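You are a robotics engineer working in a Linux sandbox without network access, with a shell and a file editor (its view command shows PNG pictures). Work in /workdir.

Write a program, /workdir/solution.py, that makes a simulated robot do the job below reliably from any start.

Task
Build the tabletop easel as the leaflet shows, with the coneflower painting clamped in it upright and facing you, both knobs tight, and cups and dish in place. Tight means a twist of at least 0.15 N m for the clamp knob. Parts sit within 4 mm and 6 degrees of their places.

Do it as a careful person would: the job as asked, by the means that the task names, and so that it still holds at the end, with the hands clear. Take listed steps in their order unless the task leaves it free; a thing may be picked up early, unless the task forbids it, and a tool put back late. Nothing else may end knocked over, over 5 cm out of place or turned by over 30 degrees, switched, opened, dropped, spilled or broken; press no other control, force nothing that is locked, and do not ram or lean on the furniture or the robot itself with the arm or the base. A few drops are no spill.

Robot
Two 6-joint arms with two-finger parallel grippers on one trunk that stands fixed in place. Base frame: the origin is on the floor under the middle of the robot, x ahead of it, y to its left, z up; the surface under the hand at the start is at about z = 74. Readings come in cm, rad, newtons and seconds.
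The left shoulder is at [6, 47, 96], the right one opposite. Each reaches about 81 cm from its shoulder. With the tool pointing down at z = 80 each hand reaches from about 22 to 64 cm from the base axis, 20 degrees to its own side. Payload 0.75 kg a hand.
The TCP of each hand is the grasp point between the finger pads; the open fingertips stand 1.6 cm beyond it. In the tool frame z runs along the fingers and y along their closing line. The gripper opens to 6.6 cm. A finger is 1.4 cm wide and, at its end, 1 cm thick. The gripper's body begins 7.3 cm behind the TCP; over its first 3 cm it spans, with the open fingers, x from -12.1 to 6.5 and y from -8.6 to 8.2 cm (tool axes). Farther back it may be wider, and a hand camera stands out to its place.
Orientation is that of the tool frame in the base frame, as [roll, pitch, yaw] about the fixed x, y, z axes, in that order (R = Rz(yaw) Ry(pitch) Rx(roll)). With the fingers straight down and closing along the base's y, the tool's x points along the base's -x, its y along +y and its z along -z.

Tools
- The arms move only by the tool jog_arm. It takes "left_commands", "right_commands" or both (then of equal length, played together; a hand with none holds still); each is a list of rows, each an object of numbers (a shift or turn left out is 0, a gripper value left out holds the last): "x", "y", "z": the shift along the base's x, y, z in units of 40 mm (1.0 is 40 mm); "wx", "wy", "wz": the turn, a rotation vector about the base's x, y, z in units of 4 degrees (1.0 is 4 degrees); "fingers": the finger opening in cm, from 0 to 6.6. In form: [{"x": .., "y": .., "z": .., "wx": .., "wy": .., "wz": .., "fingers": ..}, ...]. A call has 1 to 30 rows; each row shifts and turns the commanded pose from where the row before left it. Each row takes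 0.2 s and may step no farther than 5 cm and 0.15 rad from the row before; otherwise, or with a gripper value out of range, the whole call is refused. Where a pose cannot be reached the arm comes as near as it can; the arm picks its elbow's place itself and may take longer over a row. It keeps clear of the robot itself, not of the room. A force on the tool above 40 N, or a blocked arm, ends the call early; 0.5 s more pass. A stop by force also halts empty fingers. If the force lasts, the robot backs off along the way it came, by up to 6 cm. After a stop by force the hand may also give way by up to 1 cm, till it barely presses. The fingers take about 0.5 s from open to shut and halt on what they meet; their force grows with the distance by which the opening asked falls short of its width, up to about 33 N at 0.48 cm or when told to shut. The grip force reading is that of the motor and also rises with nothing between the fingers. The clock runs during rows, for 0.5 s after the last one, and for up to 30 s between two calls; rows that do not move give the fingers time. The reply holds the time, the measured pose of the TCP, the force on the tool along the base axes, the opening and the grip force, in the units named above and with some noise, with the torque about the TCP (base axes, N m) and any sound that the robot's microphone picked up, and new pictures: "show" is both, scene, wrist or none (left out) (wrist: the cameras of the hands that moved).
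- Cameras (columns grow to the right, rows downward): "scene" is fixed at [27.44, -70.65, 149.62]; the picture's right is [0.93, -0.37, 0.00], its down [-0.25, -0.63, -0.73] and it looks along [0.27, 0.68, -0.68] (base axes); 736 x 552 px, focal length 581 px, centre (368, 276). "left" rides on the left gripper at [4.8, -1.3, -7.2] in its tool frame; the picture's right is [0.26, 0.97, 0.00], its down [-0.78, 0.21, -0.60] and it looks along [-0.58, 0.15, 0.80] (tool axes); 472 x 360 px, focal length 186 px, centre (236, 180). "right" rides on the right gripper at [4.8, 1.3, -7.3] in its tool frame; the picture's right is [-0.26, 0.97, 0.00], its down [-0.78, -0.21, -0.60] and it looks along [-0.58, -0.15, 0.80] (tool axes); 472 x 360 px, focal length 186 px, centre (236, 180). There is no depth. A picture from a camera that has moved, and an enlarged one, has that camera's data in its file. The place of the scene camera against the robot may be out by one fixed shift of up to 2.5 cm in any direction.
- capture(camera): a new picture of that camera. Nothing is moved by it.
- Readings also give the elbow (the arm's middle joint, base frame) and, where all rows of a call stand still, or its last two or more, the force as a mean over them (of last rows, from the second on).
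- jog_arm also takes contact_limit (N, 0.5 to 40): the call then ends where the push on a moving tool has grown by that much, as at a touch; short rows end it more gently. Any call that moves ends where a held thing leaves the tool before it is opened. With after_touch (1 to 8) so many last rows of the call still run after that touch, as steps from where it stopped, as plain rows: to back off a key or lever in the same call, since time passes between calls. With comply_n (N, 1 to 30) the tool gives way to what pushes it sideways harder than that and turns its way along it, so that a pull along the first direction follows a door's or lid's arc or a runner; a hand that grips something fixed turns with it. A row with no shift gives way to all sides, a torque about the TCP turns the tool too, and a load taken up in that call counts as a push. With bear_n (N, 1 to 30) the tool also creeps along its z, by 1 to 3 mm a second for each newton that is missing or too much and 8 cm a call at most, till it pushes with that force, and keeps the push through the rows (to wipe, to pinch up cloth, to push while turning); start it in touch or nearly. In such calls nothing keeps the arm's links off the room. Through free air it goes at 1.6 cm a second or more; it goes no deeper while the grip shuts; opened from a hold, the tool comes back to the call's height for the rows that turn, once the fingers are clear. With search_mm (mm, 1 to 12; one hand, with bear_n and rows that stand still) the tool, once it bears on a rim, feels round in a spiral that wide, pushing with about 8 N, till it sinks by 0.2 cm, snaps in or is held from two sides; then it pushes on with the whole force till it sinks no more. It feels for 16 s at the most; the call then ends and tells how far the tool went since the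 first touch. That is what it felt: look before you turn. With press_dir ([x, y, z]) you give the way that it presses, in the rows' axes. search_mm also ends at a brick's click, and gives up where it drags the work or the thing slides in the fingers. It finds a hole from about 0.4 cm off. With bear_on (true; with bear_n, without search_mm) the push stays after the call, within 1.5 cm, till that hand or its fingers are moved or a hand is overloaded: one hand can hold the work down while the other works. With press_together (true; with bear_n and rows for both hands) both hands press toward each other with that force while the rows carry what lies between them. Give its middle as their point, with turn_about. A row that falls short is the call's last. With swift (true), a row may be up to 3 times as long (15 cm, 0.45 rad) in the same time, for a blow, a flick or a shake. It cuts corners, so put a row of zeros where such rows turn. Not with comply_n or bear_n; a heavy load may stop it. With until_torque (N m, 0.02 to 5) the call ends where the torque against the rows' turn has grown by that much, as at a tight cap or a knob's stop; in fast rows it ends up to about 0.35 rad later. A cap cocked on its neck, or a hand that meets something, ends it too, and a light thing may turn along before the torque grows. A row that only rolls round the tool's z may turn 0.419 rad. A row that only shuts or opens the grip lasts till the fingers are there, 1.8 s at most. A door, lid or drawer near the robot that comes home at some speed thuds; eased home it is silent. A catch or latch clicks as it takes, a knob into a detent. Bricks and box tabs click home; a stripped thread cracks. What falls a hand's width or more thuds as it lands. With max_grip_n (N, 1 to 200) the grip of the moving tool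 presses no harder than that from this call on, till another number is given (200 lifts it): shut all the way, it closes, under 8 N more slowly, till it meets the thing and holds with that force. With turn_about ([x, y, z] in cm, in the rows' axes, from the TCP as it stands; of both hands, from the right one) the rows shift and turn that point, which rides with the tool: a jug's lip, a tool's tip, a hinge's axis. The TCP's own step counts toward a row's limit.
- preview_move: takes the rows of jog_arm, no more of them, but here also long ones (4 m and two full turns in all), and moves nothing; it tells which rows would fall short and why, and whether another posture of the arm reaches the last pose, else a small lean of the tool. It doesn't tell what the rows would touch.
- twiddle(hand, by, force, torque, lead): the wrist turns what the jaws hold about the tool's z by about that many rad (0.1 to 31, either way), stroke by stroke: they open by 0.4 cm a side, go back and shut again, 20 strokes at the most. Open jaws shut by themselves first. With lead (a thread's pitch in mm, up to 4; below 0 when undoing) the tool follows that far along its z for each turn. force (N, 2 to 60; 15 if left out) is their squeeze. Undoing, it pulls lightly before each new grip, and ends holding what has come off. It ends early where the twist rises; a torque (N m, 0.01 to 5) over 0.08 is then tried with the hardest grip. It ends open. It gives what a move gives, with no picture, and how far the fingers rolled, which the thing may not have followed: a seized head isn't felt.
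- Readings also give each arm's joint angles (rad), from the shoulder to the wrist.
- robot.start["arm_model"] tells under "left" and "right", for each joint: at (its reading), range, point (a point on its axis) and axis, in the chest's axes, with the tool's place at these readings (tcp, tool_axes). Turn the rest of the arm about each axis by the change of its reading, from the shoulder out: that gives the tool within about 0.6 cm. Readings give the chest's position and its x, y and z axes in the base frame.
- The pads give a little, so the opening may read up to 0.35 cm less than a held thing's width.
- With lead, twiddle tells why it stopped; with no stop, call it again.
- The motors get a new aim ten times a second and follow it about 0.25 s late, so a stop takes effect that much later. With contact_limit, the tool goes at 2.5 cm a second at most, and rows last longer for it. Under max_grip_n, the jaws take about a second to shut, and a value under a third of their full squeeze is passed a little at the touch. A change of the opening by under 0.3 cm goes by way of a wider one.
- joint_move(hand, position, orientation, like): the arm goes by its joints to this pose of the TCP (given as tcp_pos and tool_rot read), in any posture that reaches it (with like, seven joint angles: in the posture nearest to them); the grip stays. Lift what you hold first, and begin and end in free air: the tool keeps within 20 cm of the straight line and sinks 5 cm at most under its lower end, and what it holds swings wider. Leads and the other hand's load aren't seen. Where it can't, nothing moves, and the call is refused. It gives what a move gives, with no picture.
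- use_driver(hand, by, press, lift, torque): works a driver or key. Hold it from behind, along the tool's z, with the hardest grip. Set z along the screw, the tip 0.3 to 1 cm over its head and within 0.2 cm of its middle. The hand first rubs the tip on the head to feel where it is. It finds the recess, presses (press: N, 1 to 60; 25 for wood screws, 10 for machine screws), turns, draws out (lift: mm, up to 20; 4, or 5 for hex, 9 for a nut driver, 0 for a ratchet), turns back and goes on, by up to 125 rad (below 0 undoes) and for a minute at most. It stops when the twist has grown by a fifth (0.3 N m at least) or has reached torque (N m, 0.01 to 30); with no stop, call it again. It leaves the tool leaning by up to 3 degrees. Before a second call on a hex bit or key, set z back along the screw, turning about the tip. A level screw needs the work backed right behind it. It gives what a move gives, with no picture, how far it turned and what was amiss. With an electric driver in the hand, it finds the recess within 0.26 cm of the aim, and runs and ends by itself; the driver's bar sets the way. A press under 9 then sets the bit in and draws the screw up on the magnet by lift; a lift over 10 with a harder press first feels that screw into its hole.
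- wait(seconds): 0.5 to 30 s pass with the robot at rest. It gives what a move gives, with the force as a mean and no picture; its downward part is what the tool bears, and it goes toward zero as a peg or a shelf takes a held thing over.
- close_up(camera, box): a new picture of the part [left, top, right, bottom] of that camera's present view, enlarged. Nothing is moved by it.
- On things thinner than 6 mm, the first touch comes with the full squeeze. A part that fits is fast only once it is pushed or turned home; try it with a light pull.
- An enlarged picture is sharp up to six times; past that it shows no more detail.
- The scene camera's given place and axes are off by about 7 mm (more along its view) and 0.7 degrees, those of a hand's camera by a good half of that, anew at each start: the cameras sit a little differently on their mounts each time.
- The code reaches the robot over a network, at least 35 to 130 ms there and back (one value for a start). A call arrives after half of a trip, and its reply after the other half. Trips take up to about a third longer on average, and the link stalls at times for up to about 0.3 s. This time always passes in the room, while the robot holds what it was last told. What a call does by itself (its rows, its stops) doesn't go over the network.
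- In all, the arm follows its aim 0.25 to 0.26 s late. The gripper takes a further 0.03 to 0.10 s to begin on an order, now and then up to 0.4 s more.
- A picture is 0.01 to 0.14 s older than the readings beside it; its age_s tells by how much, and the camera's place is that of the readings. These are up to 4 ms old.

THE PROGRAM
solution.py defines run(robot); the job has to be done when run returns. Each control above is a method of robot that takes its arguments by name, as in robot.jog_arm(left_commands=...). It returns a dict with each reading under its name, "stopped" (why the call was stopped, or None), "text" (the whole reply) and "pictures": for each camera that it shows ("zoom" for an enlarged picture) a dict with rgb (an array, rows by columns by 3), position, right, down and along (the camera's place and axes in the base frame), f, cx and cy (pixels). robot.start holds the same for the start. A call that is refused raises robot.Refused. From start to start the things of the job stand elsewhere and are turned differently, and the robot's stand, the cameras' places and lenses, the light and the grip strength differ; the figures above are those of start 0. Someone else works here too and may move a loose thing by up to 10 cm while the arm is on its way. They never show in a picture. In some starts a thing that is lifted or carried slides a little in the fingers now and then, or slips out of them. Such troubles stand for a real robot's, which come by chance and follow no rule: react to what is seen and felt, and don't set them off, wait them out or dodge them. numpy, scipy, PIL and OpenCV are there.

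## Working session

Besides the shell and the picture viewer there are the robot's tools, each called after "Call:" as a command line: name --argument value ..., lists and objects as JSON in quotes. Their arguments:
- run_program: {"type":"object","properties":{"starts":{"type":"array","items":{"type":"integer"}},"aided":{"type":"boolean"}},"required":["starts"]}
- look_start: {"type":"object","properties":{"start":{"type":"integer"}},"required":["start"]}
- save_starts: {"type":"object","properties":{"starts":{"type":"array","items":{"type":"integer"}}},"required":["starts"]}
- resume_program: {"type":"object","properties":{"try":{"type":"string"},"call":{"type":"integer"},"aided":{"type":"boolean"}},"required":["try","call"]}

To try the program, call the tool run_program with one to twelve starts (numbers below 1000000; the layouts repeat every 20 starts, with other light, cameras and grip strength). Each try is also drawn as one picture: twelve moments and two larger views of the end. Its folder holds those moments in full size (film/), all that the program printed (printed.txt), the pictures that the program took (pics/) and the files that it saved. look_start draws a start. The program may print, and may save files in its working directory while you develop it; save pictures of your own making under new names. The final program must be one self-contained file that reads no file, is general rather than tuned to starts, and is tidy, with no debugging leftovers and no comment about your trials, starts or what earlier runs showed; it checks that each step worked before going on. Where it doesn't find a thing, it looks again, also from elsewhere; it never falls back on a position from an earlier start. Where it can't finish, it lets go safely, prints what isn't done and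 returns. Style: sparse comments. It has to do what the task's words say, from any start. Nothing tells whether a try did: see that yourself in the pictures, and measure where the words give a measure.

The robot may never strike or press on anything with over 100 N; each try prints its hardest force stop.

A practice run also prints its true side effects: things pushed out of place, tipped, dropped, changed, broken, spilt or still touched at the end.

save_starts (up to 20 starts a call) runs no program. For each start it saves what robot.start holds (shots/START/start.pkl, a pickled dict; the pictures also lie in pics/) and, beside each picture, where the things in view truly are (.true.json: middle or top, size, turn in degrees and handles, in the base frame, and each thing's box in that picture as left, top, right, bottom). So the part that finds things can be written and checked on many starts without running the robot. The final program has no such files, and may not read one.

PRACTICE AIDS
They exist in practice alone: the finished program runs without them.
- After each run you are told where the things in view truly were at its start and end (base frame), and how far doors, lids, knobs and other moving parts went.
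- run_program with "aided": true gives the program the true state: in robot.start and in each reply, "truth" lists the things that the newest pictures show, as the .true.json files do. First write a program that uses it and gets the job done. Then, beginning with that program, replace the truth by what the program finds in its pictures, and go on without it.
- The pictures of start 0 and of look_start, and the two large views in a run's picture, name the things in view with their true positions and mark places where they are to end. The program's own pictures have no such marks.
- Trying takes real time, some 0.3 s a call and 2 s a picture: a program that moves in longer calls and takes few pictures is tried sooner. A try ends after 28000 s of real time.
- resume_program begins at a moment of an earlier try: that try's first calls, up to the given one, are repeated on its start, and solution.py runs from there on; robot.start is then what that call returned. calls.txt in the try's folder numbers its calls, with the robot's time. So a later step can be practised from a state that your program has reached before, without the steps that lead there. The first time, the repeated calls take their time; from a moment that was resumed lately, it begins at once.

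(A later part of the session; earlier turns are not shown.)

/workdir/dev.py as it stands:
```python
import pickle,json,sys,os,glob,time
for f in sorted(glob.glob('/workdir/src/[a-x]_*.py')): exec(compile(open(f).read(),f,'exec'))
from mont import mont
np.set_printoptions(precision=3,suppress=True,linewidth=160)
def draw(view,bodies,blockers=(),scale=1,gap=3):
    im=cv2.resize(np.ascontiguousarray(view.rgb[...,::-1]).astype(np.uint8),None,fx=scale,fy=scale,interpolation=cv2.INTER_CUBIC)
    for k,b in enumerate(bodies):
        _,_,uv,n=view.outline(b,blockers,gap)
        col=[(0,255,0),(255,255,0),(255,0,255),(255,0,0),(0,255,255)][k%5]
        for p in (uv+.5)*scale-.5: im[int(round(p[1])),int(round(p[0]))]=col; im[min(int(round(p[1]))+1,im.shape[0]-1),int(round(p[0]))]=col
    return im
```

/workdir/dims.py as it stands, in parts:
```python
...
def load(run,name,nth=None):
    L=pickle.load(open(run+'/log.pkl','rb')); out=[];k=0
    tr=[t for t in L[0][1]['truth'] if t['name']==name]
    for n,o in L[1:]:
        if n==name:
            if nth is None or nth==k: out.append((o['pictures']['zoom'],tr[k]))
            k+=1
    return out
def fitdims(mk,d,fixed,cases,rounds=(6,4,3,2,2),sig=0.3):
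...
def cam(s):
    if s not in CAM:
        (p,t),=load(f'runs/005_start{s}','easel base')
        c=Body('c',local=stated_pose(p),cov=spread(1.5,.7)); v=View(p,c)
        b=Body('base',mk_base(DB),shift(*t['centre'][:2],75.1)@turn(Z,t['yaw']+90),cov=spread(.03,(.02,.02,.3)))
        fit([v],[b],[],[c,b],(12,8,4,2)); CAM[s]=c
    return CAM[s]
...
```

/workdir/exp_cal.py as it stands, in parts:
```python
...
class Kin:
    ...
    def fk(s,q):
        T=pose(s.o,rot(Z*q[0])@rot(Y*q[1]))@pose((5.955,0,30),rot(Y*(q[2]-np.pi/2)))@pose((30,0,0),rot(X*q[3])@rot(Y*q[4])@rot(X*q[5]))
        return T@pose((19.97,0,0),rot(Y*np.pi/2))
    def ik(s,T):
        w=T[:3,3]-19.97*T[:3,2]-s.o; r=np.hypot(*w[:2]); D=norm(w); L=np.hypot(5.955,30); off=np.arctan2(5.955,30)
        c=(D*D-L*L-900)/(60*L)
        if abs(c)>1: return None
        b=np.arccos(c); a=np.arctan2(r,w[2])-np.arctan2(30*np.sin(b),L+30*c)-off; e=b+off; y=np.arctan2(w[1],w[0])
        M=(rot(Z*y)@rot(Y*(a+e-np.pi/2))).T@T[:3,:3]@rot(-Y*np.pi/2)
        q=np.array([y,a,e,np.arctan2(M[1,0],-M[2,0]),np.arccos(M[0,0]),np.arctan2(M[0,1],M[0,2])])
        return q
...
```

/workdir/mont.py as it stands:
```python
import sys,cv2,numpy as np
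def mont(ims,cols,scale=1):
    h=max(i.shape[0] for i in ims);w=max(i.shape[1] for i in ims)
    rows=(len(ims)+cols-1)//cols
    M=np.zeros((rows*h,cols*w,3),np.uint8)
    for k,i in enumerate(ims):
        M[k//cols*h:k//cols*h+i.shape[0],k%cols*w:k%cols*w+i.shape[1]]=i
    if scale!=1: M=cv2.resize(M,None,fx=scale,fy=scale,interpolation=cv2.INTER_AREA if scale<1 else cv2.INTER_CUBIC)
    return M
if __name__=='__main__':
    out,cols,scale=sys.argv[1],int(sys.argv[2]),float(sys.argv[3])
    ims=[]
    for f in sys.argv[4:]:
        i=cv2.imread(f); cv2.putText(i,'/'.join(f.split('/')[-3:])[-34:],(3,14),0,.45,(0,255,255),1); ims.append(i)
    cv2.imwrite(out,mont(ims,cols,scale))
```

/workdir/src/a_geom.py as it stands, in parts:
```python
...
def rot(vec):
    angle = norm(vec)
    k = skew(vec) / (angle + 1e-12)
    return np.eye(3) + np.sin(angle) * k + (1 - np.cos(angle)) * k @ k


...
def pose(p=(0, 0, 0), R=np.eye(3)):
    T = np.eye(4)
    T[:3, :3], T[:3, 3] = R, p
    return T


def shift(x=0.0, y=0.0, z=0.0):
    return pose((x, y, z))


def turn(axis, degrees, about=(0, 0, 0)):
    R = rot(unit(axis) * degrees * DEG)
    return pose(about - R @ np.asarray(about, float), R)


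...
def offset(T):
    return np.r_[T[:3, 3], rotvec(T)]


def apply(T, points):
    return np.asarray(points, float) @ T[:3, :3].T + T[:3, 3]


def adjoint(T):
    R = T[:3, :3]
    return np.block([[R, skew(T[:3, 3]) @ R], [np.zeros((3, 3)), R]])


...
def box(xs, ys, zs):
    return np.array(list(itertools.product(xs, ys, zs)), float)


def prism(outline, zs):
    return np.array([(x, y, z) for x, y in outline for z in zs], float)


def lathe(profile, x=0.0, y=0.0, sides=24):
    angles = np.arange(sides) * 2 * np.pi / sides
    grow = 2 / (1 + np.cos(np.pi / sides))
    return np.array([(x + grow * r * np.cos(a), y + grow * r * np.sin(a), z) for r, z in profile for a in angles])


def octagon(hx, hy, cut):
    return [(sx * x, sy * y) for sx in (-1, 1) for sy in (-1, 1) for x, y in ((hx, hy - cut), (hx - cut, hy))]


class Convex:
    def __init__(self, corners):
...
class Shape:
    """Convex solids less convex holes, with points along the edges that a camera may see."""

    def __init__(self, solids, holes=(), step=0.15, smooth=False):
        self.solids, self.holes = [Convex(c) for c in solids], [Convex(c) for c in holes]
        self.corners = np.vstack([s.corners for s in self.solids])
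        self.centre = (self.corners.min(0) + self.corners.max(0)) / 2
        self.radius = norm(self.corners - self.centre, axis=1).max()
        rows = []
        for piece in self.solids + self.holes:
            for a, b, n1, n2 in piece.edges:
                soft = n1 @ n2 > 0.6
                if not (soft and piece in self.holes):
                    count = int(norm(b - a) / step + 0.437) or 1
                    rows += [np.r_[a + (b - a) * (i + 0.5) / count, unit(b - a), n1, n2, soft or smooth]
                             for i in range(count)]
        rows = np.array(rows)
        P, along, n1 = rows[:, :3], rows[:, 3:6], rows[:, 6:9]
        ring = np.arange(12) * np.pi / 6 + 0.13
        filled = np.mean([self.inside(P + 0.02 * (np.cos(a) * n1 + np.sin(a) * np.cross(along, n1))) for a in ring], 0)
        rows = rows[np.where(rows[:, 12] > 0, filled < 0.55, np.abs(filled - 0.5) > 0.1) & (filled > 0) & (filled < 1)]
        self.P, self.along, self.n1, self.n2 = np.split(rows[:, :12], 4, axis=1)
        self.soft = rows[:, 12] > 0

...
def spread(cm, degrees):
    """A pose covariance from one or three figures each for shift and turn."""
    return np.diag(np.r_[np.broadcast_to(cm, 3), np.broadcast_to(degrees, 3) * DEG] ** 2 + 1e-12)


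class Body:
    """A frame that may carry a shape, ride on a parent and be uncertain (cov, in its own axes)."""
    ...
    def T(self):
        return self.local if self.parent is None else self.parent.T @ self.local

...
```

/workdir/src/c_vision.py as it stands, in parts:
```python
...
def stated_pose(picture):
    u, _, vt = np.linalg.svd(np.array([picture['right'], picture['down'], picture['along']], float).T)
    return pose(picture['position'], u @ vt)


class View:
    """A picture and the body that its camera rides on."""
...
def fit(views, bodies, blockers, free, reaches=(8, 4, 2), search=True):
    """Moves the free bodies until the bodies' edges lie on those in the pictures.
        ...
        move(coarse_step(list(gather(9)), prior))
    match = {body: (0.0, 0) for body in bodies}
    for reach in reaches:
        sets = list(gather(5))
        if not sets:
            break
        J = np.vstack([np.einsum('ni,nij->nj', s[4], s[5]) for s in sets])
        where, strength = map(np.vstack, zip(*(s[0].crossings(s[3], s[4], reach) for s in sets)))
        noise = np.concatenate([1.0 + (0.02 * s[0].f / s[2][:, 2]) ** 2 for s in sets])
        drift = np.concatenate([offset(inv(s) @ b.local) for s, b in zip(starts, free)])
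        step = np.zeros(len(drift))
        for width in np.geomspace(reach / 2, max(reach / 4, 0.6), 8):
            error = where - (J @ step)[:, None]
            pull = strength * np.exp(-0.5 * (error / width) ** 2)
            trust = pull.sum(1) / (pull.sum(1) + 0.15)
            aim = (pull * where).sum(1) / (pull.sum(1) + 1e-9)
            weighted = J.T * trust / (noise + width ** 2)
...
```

View /workdir/v/a.png

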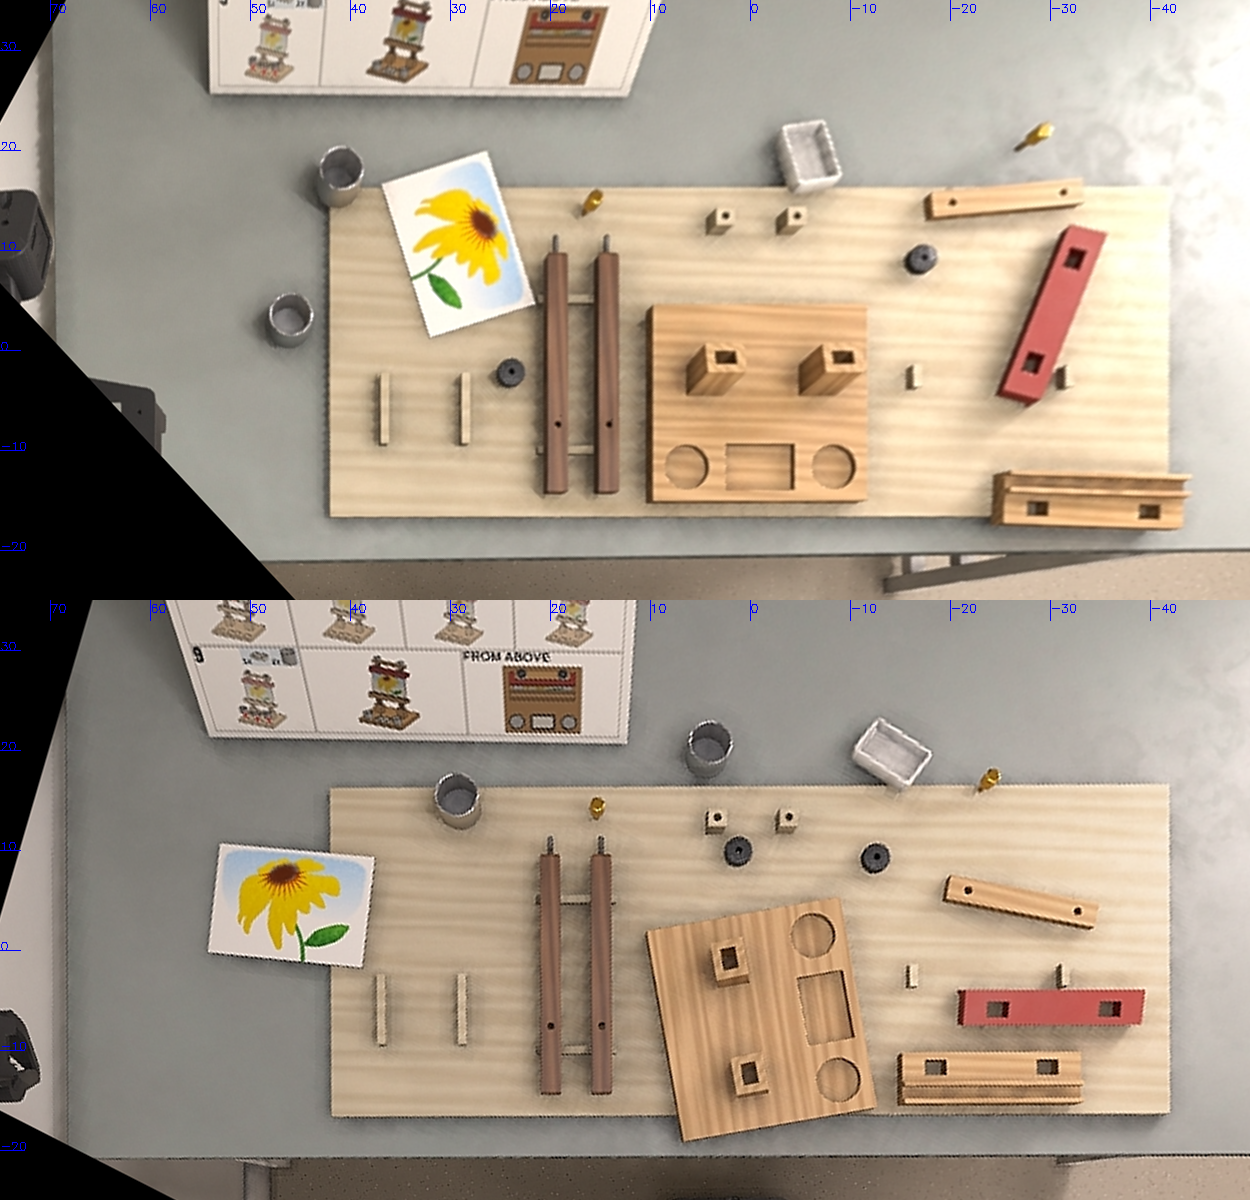

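```bash
cd /workdir; cat >> dims.py <<'E'
def mk_board(d):
    S=[box((-16.5,16.5),(-42,42),(-d['t'],0))]
    S+=[box((d['p0'],d['p1']),(y-d['pw'],y+d['pw']),(0,1.4)) for y in(d['py0'],d['py1'])]
    S+=[box((x-d['uw'],x+d['uw']),(d['u0'],d['u1']),(0,.8)) for x in(d['ux0'],d['ux1'])]
    S+=[box((d['c0'],d['c1']),(y-d['cw'],y+d['cw']),(0,d['ch'])) for y in(d['cy0'],d['cy1'])]
    S+=[box((d['gx']-d['gw'],d['gx']+d['gw']),(y-d['gw'],y+d['gw']),(0,2.2)) for y in(d['gy'],-d['gy'])]
    return Shape(S,[lathe([(d['gr'],.5),(d['gr'],2.2)],d['gx'],y) for y in(d['gy'],-d['gy'])])
E
cat > t2.py <<'E'
from dims import *
d=dict(t=1.1,p0=-9.6,p1=-2.6,pw=.4,py0=28.8,py1=36.8,uw=.4,u0=13.4,u1=21.4,ux0=-10,ux1=5,c0=-3.7,c1=-1.7,cw=.4,ch=1.15,cy0=-16,cy1=-31,gx=12.8,gw=.9,gy=3.5,gr=.35)
sh=mk_board(d); cases=[]
for s in(0,1,13,18):
    L=pickle.load(open(f'runs/005_start{s}/log.pkl','rb'))
    t=[t for t in json.load(open(f'shots/{s}/pics/000_scene.true.json'))['things'] if t['name']=='easel board'][0]
    b=Body('b',sh,shift(*t['centre'][:2],75.1)@turn(Z,t['yaw']+90),cov=spread(.2,.4))
    vs=[View(p,cam(s)) for n,o in L for k,p in o['pictures'].items() if k in('scene','zoom')]
    print(fit(vs,[b],[],[b],(6,4),False)[0].values(),b.T[:3,3]); cases.append((vs,b))
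d=fitdims(mk_board,d,[],cases,(6,4,3,2,2))
E
time python3 t2.py
```

```text
dict_values([(np.float64(0.378438534920203), np.int64(5568))]) [50.474 -6.093 75.053]
dict_values([(np.float64(0.5435395729459206), np.int64(5118))]) [50.083 -6.661 75.026]
dict_values([(np.float64(0.5551711413373405), np.int64(4951))]) [50.587 -6.03  74.914]
dict_values([(np.float64(0.6023734895137531), np.int64(4889))]) [45.536  9.006 74.893]
[0.54, 0.63, 0.64, 0.73] t=0.041 p0=-9.475 p1=-2.518 pw=0.388 py0=28.725 py1=36.719 uw=0.382 u0=13.420 u1=21.405 ux0=-10.001 ux1=5.009 c0=-3.885 c1=-1.724 cw=0.383 ch=1.184 cy0=-15.998 cy1=-31.014 gx=12.588 gw=0.888 gy=3.507 gr=0.328
real	0m31.491s
user	0m32.123s
sys	0m2.954s
```

```bash
cd /workdir; cat > t2.py <<'E'
from dims import *
a=cv2.imread('runs/005_start0/pics/001_scene.png')[440:552,480:630]; a=cv2.resize(a,None,fx=4,fy=4,interpolation=cv2.INTER_CUBIC)
b=cv2.imread('runs/005_start1/pics/009_zoom.png')[250:552,150:600]
c=cv2.imread('shots/10/pics/000_scene.png')[440:552,460:580]; c=cv2.resize(c,None,fx=4,fy=4,interpolation=cv2.INTER_CUBIC)
cv2.imwrite('v/a.png',mont([a,b,c],3,.8))
E
python3 t2.py
```

```text
(no output)
```

View /workdir/v/a.png

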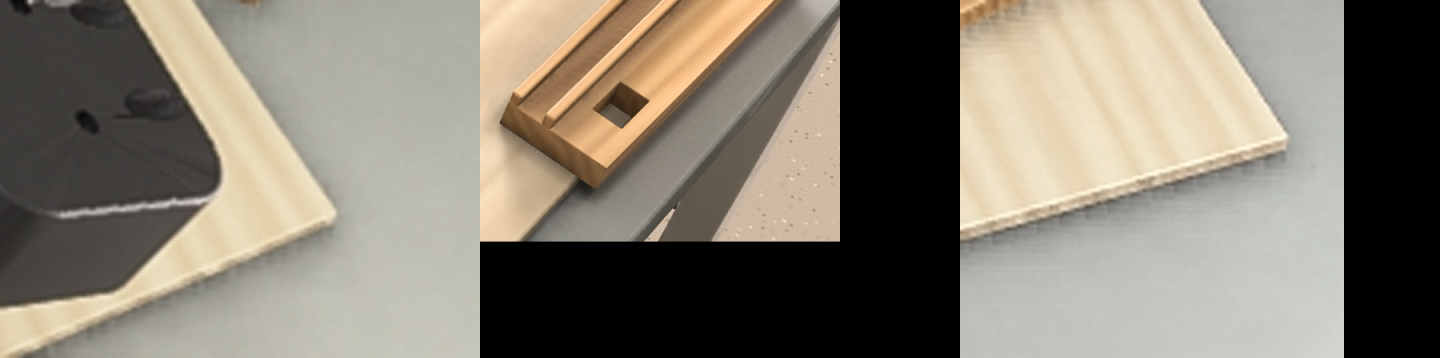

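```bash
cd /workdir; python3 - <<'E'
s=open('src/a_geom.py').read()
s=s.replace("def __init__(self, solids, holes=(), step=0.15, smooth=False):\n","def __init__(self, solids, holes=(), step=0.15, blur=0.02, keep=None):\n        self.blur = blur\n").replace("soft or smooth]","soft]")
s=s.replace("        self.P, self.along,","        rows = rows[keep(rows[:, :3])] if keep else rows\n        self.P, self.along,")
open('src/a_geom.py','w').write(s)
s=open('src/c_vision.py').read()
s=s.replace("(0.02 * s[0].f / s[2][:, 2])","(s[1].shape.blur * s[0].f / s[2][:, 2])")
open('src/c_vision.py','w').write(s)
E
cat > src/b_parts.py <<'E'


# ---------------------------------------------------------------- the kit and the gripper
# Each part has x towards the easel's back, y to its left and z up, as it sits in the finished easel.

TABLE_Z, BOARD_Z = 74.0, 75.1
PLATE, SPAN, LEAN = 1.75, 5.5, 12.0
SOCKET, SHAFT, STUD, PEG_HOLE = 4.15, 23.3, 25.4, 6.5
FRAME = shift(2.09, 0, PLATE) @ turn(Y, LEAN)
SIDES = (1, -1)


def socket_block(hx, hy, y):
    top = apply(FRAME, box((-hx, hx), (y - hy, y + hy), (SOCKET,)))
    return np.vstack([top, top - np.outer(top[:, 2] - PLATE, FRAME[:3, 2] / FRAME[2, 2])])


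def bar(xs, zs, half=8.8):
    return box(xs, (-half, half), zs)


def slots():
    return [box((-0.77, 0.77), (s * SPAN - 1.07, s * SPAN + 1.07), (0, 1.6)) for s in SIDES]


RESTS = ([box((-9.5, -2.5), (y - 0.39, y + 0.39), (0, 1.4)) for y in (28.72, 36.72)]
         + [box((x - 0.39, x + 0.39), (13.4, 21.4), (0, 0.8)) for x in (-10, 5)]
         + [box((-3.9, -1.72), (y - 0.39, y + 0.39), (0, 1.2)) for y in (-16, -31)]
         + [box((11.7, 13.5), (s * 3.5 - 0.9, s * 3.5 + 0.9), (0, 2.2)) for s in SIDES])
SHAPES = {
    'board': Shape([box((-16.5, 16.5), (-42, 42), (TABLE_Z - BOARD_Z, 0))], step=0.4, blur=0.2),
    'rests': Shape(RESTS, [lathe([(0.33, 0.5), (0.33, 2.2)], 12.6, s * 3.5) for s in SIDES], blur=0.05),
    'base': Shape([box((-9.65, 9.65), (-10.5, 10.5), (0, PLATE))] + [socket_block(1.49, 1.785, s * SPAN) for s in SIDES],
                  [socket_block(0.727, 1.025, s * SPAN) for s in SIDES]
                  + [lathe([(2.19, PLATE - 0.7), (2.19, PLATE)], -6.365, s * 7.21) for s in SIDES]
                  + [bar((-8.65, -4.08), (PLATE - 0.7, PLATE), 3.39)]),
    'upright': Shape([np.vstack([prism(octagon(0.7, 1.0, 0.12), (0.1, SHAFT - 0.1)), prism(octagon(0.6, 0.9, 0.07), (0, SHAFT))]),
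                      lathe([(0.285, SHAFT), (0.285, STUD)], sides=12)],
                     [apply(shift(z=PEG_HOLE) @ turn(Y, 90), lathe([(0.33, -0.7), (0.33, 0.7)], sides=16))], step=0.1),
    'peg': Shape([lathe([(0.62, 0), (0.7, 0.08), (0.7, 1.42), (0.62, 1.5)]),
                  lathe([(0.17, -2), (0.285, -1.82), (0.285, 0)], sides=16)], step=0.06),
    'ledge': Shape([bar((-3.6, 1.5), (0, 1.6)), bar((-3.6, -3.15), (1.6, 2.28)), bar((-1.9, -1.45), (1.6, 2.28))], slots()),
    'painting': Shape([bar((-0.2, 0.2), (0, 11), 8)]),
    'clamp': Shape([bar((-1.9, 1.5), (0, 1.6)), bar((-1.9, -1.45), (-0.7, 0))], slots()),
    'rail': Shape([bar((-1.2, 1.2), (0, 1.2), 7.5)], [lathe([(0.39, 0), (0.39, 1.2)], 0, s * SPAN, 16) for s in SIDES]),
    'knob': Shape([lathe([(1.25, 0.42), (1.34, 0.52), (1.34, 1.5), (1.25, 1.6)]), lathe([(0.75, 0), (0.75, 0.42)])],
                  [lathe([(0.32, 0), (0.32, 1.6)], sides=16)], step=0.1, blur=0.04),
    'cup': Shape([lathe([(1.9, 0), (2.1, 0.2), (2.1, 3.6)])], [lathe([(1.95, 0.3), (1.95, 3.6)])], blur=0.05),
    'dish': Shape([np.vstack([prism(octagon(2.2, 3.3, 0.3), (0.15, 1.72)), prism(octagon(2.05, 3.15, 0.25), (0,))])],
                  [box((-1.9, 1.9), (-3, 3), (0.3, 1.72))], blur=0.08),
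}


def finger_shape(side):
    mirror = (1, side, 1)
    wedge = np.vstack([box((-0.21, 0.815), (0.02, 0.08), (1.56,)), box((-2.51, 2.07), (0.636, 3.13), (-5,))])
    window = np.vstack([box((0.173,), (0.188, 0.932), (-0.265,)), box((-1.5, 1.136), (0.633, 3.133), (-5,))])

    def telling(P):
        inner = side * P[:, 1] < 0.04 + 0.094 * (1.56 - P[:, 2])
        near = P[:, 0] > 0.77 + 0.191 * (1.56 - P[:, 2])
        return (P[:, 2] > np.where(P[:, 0] < 0.17, -4.6, np.where(inner, -3.2, -2))) & (inner | near)

    return Shape([wedge * mirror], [window * mirror], step=0.08, keep=telling)
E
cat > t2.py <<'E'
from dev import *
def tcp(o,side): return pose(o[side+'_tcp_pos'],Rotation.from_euler('xyz',o[side+'_tool_rot']).as_matrix())
MOUNT={h:pose((4.8,sg*1.3,-7.33),rot(np.array(r))) for h,sg,r in(('left',-1,(-.5445,-.4177,1.2643)),('right',1,(-.4497,-.5806,1.759)))}
FS=[finger_shape(s) for s in SIDES]
big=[Shape([np.vstack([box((-.3,.9),(-.05,.15),(1.7,)),box((-2.9,2.2),(.5,3.3),(-5.,)),box((-2.9,3.1),(.5,3.3),(-6,))])*(1,s,1)]) for s in SIDES]
OUT={}
for st in(1,14):
    s,L=pickle.load(open(f'runs/006_start{st}/log.pkl','rb')); tr=s['truth']
    g=lambda n:[t for t in tr if t['name']==n]
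    t=g('easel board')[0]; BT=shift(*t['centre'][:2],75.1)@turn(Z,t['yaw']+90)
    W=[Body('board',SHAPES['board'],BT),Body('rests',SHAPES['rests'],BT),Body('base',SHAPES['base'],BT@shift(-5.65,0,0))]
    W+=[Body('u',SHAPES['upright'],BT@shift(-1.8-12.7,y,1.5)@turn(Y,90)) for y in(14.9,19.9)]
    for h in MOUNT:
        hand=Body('hand'); cam=Body('cam',None,MOUNT[h],hand,spread(.3,.35))
        obs=[l[4] for l in L if l[0]=='gap' and l[1]==h][:4]; 
        for o in obs[:1]+obs[3:]:
            F=[Body('f',FS[i],shift(y=sg*o[h+'_finger_gap']/2),hand) for i,sg in enumerate(SIDES)]
            m,c=fit([View(o['pictures'][h],cam)],F,F,[cam],(6,3,2)); cam.cov=c[cam]
        print(st,h,offset(inv(MOUNT[h])@cam.local))
        R=[]
        for tag,hh,q,cmd,o in L:
            if hh!=h or h not in o['pictures'] or tag in('gap','park'): continue
            read=stated_pose(o['pictures'][h])@inv(MOUNT[h])
            F=[Body('f',big[i],shift(y=sg*o[h+'_finger_gap']/2),hand) for i,sg in enumerate(SIDES)]
            v=View(o['pictures'][h],cam); hand.local=read; hand.cov=spread(.8,2.5)
            m,c=fit([v],W,W+F,[hand],(8,4,2))
            q_=np.sum([a*b for a,b in m.values()])/max(1,np.sum([b for a,b in m.values()]))
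            R.append((tag,q,cmd,{k:x for k,x in o.items() if k not in('pictures','truth')},read,hand.local,q_,c[hand]))
            if tag=='pose' and st==14: print(round(q_,2),int(m[W[2]][1]),offset(inv(read)@hand.local)*[1,1,1,57,57,57],np.sqrt(np.diag(c[hand])).max().round(3))
        OUT[st,h]=R
pickle.dump(OUT,open('cal.pkl','wb'))
E
time python3 t2.py | awk 'NR<=18 || /left|right/'
```

```text
1 left [ 0.121 -0.148  0.084  0.004  0.002  0.006]
1 right [-0.278  0.018 -0.209  0.008  0.001 -0.008]
14 left [-0.179 -0.065  0.204  0.003  0.001 -0.003]
0.75 310 [-0.122  0.551  0.198 -3.262 -0.24   0.718] 0.159
0.75 341 [-0.083  0.809  0.316 -3.2   -0.209  1.52 ] 0.135
0.73 283 [-0.203  0.793  0.408 -3.072 -0.972  1.381] 0.178
0.76 392 [-0.13   0.678  0.364 -2.793 -0.967  2.166] 0.137
0.75 398 [-0.411  0.425  0.42  -2.537 -2.145  1.802] 0.061
0.76 307 [-0.543  0.449  0.398 -1.572 -2.394  2.429] 0.15
0.76 372 [-0.511 -0.023  0.317 -0.547 -3.43   0.905] 0.166
0.8 406 [-0.441  0.253  0.223 -1.963 -2.676 -0.109] 0.199
0.78 327 [-0.101  0.625  0.213 -3.333  0.256  0.859] 0.083
0.73 441 [ 0.623  0.335  0.266 -1.163  2.55   0.836] 0.077
0.8 484 [ 0.528  0.415  0.289 -0.897  2.723  0.745] 0.056
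0.77 416 [ 0.59   0.085  0.41  -0.266  2.468  1.643] 0.07
0.74 417 [ 0.543  0.111  0.355 -0.761  2.59   1.735] 0.085
0.75 425 [ 0.592  0.063  0.397 -0.597  2.112  2.496] 0.094
0.72 332 [ 0.603 -0.069  0.328  0.022  2.376  2.105] 0.184
14 right [ 0.17  -0.16  -0.437  0.007  0.002 -0.003]
real	1m33.512s
user	2m59.853s
sys	0m0.889s
```

```bash
cd /workdir; sed -i '1i import os\nos.environ["OMP_NUM_THREADS"]=os.environ["OPENBLAS_NUM_THREADS"]="1"' dev.py; cat > t2.py <<'E'
from dev import *
src=open('exp_cal.py').read(); exec(src[:src.index('def run')])
OUT=pickle.load(open('cal.pkl','rb'))
def frames(k,q):
    T1=pose(k.o,rot(Z*q[0])); T2=T1@pose(R=rot(Y*q[1])); T3=T2@pose((5.955,0,30),rot(Y*(q[2]-np.pi/2))); T4=T3@pose((30,0,0),rot(X*q[3])); T5=T4@pose(R=rot(Y*q[4])); T6=T5@pose(R=rot(X*q[5]))
    return [T1,T2,T3,T4,T5,T6]
AX=[2,1,1,0,1,0]
def grav(k,q):
    F=frames(k,q); T=k.fk(q)
    M=[(1,apply(F[1],(2,0,20)),.8),(2,apply(F[2],(13,0,0)),.75),(5,apply(T,(-1,0,-11)),.9)]
    return np.array([sum(m*9.81*np.cross(p-F[j][:3,3],-Z)@F[j][:3,AX[j]]/100 for l,p,m in M if l>=j) for j in range(6)])
if __name__=='__main__':
  import PIL.Image
  im=np.full((4*230,6*250,3),255,np.uint8)
  for r,((st,h),R) in enumerate(OUT.items()):
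    k=Kin(None,h)
    D=[]
    for tag,q,cmd,o,read,true,m,c in R:
        qr=k.ik(read); qt=k.ik(true); D.append((qr,(qt-qr+np.pi)%(2*np.pi)-np.pi,grav(k,qr),k.ik(cmd)-qr,k.read(o)-qr))
    D=np.array(D); P=[i for i,x in enumerate(R) if x[0]=='pose']
    print(st,h,'enc-ik',D[:,4].mean(0),D[:,4].std(0)*1000,'minmatch',min(x[6] for x in R).round(2))
    for j in range(6):
        g=D[P,2,j]; e=D[P,1,j]*57.3; mv=np.sign(np.diff(np.r_[0,D[P,0,j]]))
        gm=max(np.abs(g).max(),1e-3)
        cv2.rectangle(im,(j*250,r*230),(j*250+249,r*230+229),(0,0,0)); cv2.line(im,(j*250,r*230+115),(j*250+249,r*230+115),(200,200,200)); cv2.line(im,(j*250+125,r*230),(j*250+125,r*230+229),(200,200,200))
        sc=[100,100,60,35,35,35][j]
        cv2.putText(im,f'{st}{h} j{j} g{gm:.2f} +-{115/sc:.1f}d',(j*250+3,r*230+12),0,.4,(0,0,0))
        for a,b,s,q0 in zip(g,e,mv,D[P,0,j]): cv2.circle(im,(int(j*250+125+(a/gm if j else q0)*115),int(r*230+115-b*sc)),3,(0,0,255) if s>0 else (255,0,0),-1)
    if h=='right' and st==14:
        for j in range(6):
            I=[i for i,x in enumerate(R) if x[0]=='j%d'%j]
            print('j',j,'read',(D[I,0,j]-D[I[-1],0,j])*1000,'err',D[I,1,j]*1000,'lag',D[I,3,j]*1000)
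  cv2.imwrite('v/a.png',im)
E
python3 t2.py | sed 's/  */ /g; s/\(\.[0-9]\)[0-9]*/\1/g'
```

```text
1 left enc-ik [ 0.0 -0.0 0.0 -0.0 0.0 0.0] [1.5 2.2 3.6 2.3 3.1 3.0] minmatch 0.6Traceback (most recent call last):
  File "/workdir/t2.py", line 19, in <module>
    qr=k.ik(read); qt=k.ik(true); D.append((qr,(qt-qr+np.pi)%(2*np.pi)-np.pi,grav(k,qr),k.ik(cmd)-qr,k.read(o)-qr))
                                                ~~^~~
TypeError: unsupported operand type(s) for -: 'float' and 'NoneType'
```

View /workdir/v/a.png

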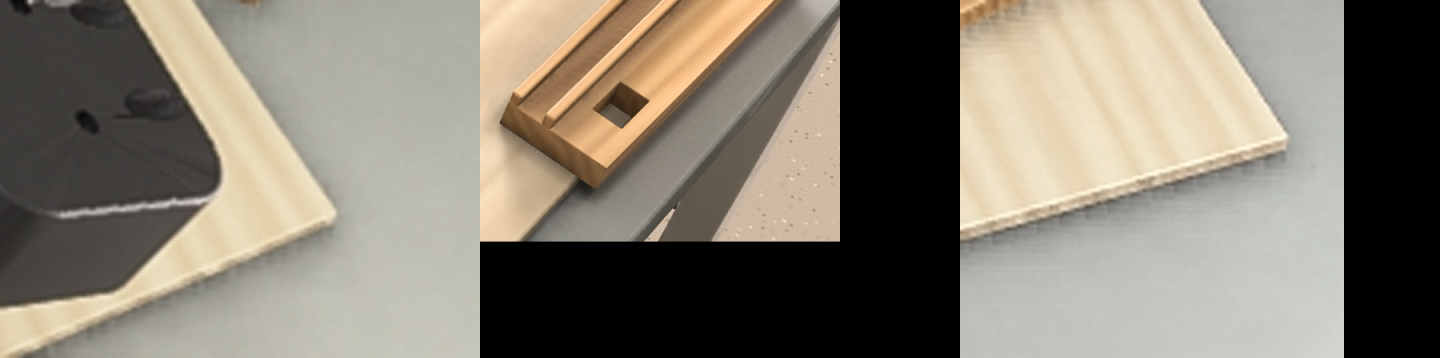

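```bash
cd /workdir; cat > t3.py <<'E'
from t2 import *
def jac(k,q):
    T=k.fk(q); F=frames(k,q); return np.array([adjoint(inv(T)@F[j])[:,3+AX[j]] for j in range(6)]).T
MOUNT={h:pose((4.8,sg*1.3,-7.33),rot(np.array(r))) for h,sg,r in(('left',-1,(-.5445,-.4177,1.2643)),('right',1,(-.4497,-.5806,1.759)))}
if __name__=='__main__':
 im=np.full((4*200,6*250,3),255,np.uint8)
 for r,((st,h),R) in enumerate(OUT.items()):
    k=Kin(None,h)
    a=np.array([offset(inv(k.fk(k.read(x[3])))@tcp(x[3],h)) for x in R]); b=np.array([offset(inv(tcp(x[3],h))@x[4]) for x in R])
    print(st,h,'fk-tcp',a.mean(0),a.std(0),'\n   tcp-cam',b.mean(0),b.std(0))
    P=[x for x in R if x[0]=='pose']
    E=np.array([offset(inv(x[4])@x[5]) for x in P]); G=np.array([-x[4][2,:3] for x in P])
    for j,(c,gi) in enumerate(((0,0),(1,1),(2,2),(3,1),(4,0),(5,1))):
        sc=80 if c<3 else 1200
        cv2.rectangle(im,(j*250,r*200),(j*250+249,r*200+199),(0,0,0)); cv2.line(im,(j*250,r*200+100),(j*250+249,r*200+100),(200,200,200)); cv2.line(im,(j*250+125,r*200),(j*250+125,r*200+199),(200,200,200))
        cv2.putText(im,f'{st}{h} e{c} vs g{gi}',(j*250+3,r*200+12),0,.4,(0,0,0))
        for u,w in zip(G[:,gi],E[:,c]): cv2.circle(im,(int(j*250+125+u*115),int(r*200+100-w*sc)),3,(0,0,255),-1)
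    if h=='right' and st==14:
        for j in range(6):
            I=[x for x in R if x[0]=='j%d'%j]
            print('j',j,'read',[int(1000*(k.read(x[3])[j]-k.read(I[-1][3])[j])) for x in I],'lag',[int(1000*(x[1][j]-k.read(x[3])[j])) for x in I],'err',[int(1000*(k.ik(x[5])[j]-k.ik(x[4])[j])) for x in I])
 cv2.imwrite('v/a.png',im)
E
python3 t3.py | sed 's/  */ /g'
```

```text
1 left fk-tcp [-0.016 0.001 0.012 -0. -0.001 -0.001] [0.027 0.026 0.031 0.001 0.001 0.001] 
 tcp-cam [ 0.02 0.001 0.049 0.001 -0. 0.001] [0.06 0.058 0.025 0.001 0.001 0.001]
1 right fk-tcp [-0.009 -0.011 0.017 0. -0.001 0.001] [0.031 0.032 0.032 0.001 0.001 0.001] 
 tcp-cam [-0.024 0.019 -0.027 0.001 -0.001 -0.001] [0.069 0.083 0.031 0.001 0.001 0.001]
14 left fk-tcp [-0.011 0.001 0.004 -0. -0.001 -0.001] [0.032 0.028 0.037 0.001 0.001 0.001] 
 tcp-cam [ 0.022 0.005 0.045 0.001 -0. -0. ] [0.052 0.042 0.029 0.001 0.001 0.001]
14 right fk-tcp [-0.005 -0.009 0.009 0. -0.001 0.001] [0.027 0.026 0.027 0.001 0.001 0.001] 
 tcp-cam [-0.017 -0.014 -0.02 0.001 0.001 0.002] [0.046 0.052 0.024 0.001 0.001 0.001]
j 0 read [16, 35, 32, 23, 11, 2, -17, 0] lag [3, 4, -2, -3, -1, -2, -3, 0] err [-13, -12, -11, -13, -12, -13, -15, -13]
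j 1 read [11, 35, 35, 35, 30, 20, 0, 0] lag [48, 45, 35, 25, 20, 19, 20, 40] err [10, 11, 11, 11, 10, 11, 12, 11]
j 2 read [37, 74, 65, 49, 28, 12, -28, 0] lag [-67, -64, -75, -79, -78, -82, -81, -70] err [-9, -6, -8, -9, -6, -6, -7, -7]
j 3 read [41, 83, 63, 45, 27, 10, -35, 0] lag [-38, -40, -39, -42, -44, -47, -41, -36] err [9, 8, 8, 9, 9, 9, 10, 9]
j 4 read [38, 82, 68, 51, 37, 10, -33, 0] lag [62, 58, 52, 49, 43, 50, 53, 60] err [33, 34, 34, 35, 34, 32, 33, 32]
j 5 read [40, 80, 65, 49, 26, 5, -37, 0] lag [-16, -16, -21, -25, -22, -21, -18, -16] err [26, 26, 26, 26, 26, 25, 27, 26]
```

View /workdir/v/a.png

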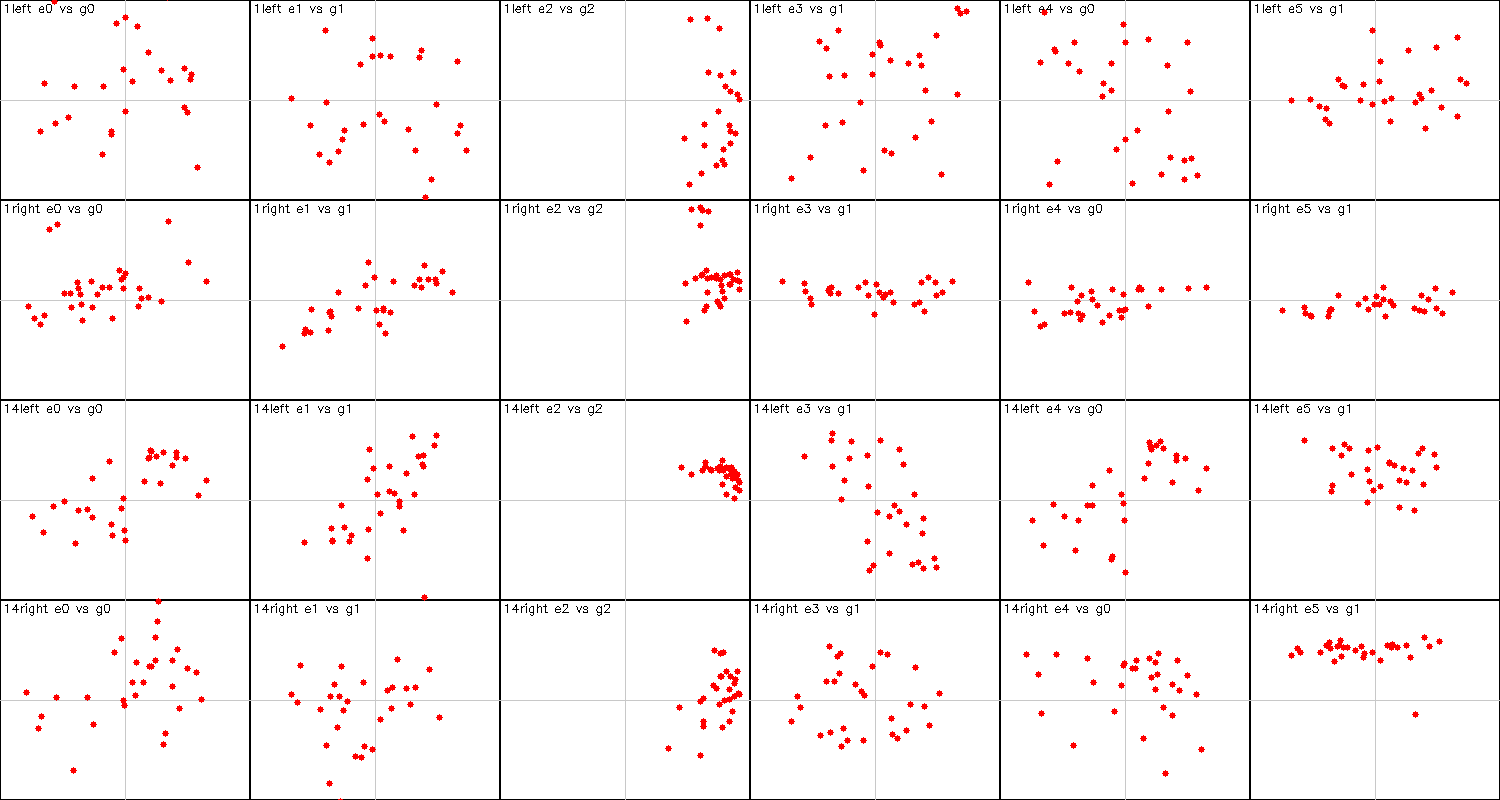

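```bash
cd /workdir; ls; wc -l src/*.py *.py
```

```text
cal.pkl
dev.py
dims.py
exp_cal.py
mont.py
pics
runs
shots
solution.py
src
start0
t1.py
t2.py
t3.py
v
  209 src/a_geom.py
   64 src/b_parts.py
  180 src/c_vision.py
   13 dev.py
  106 dims.py
   78 exp_cal.py
   15 mont.py
  465 solution.py
   59 t1.py
   33 t2.py
   22 t3.py
 1244 total
```

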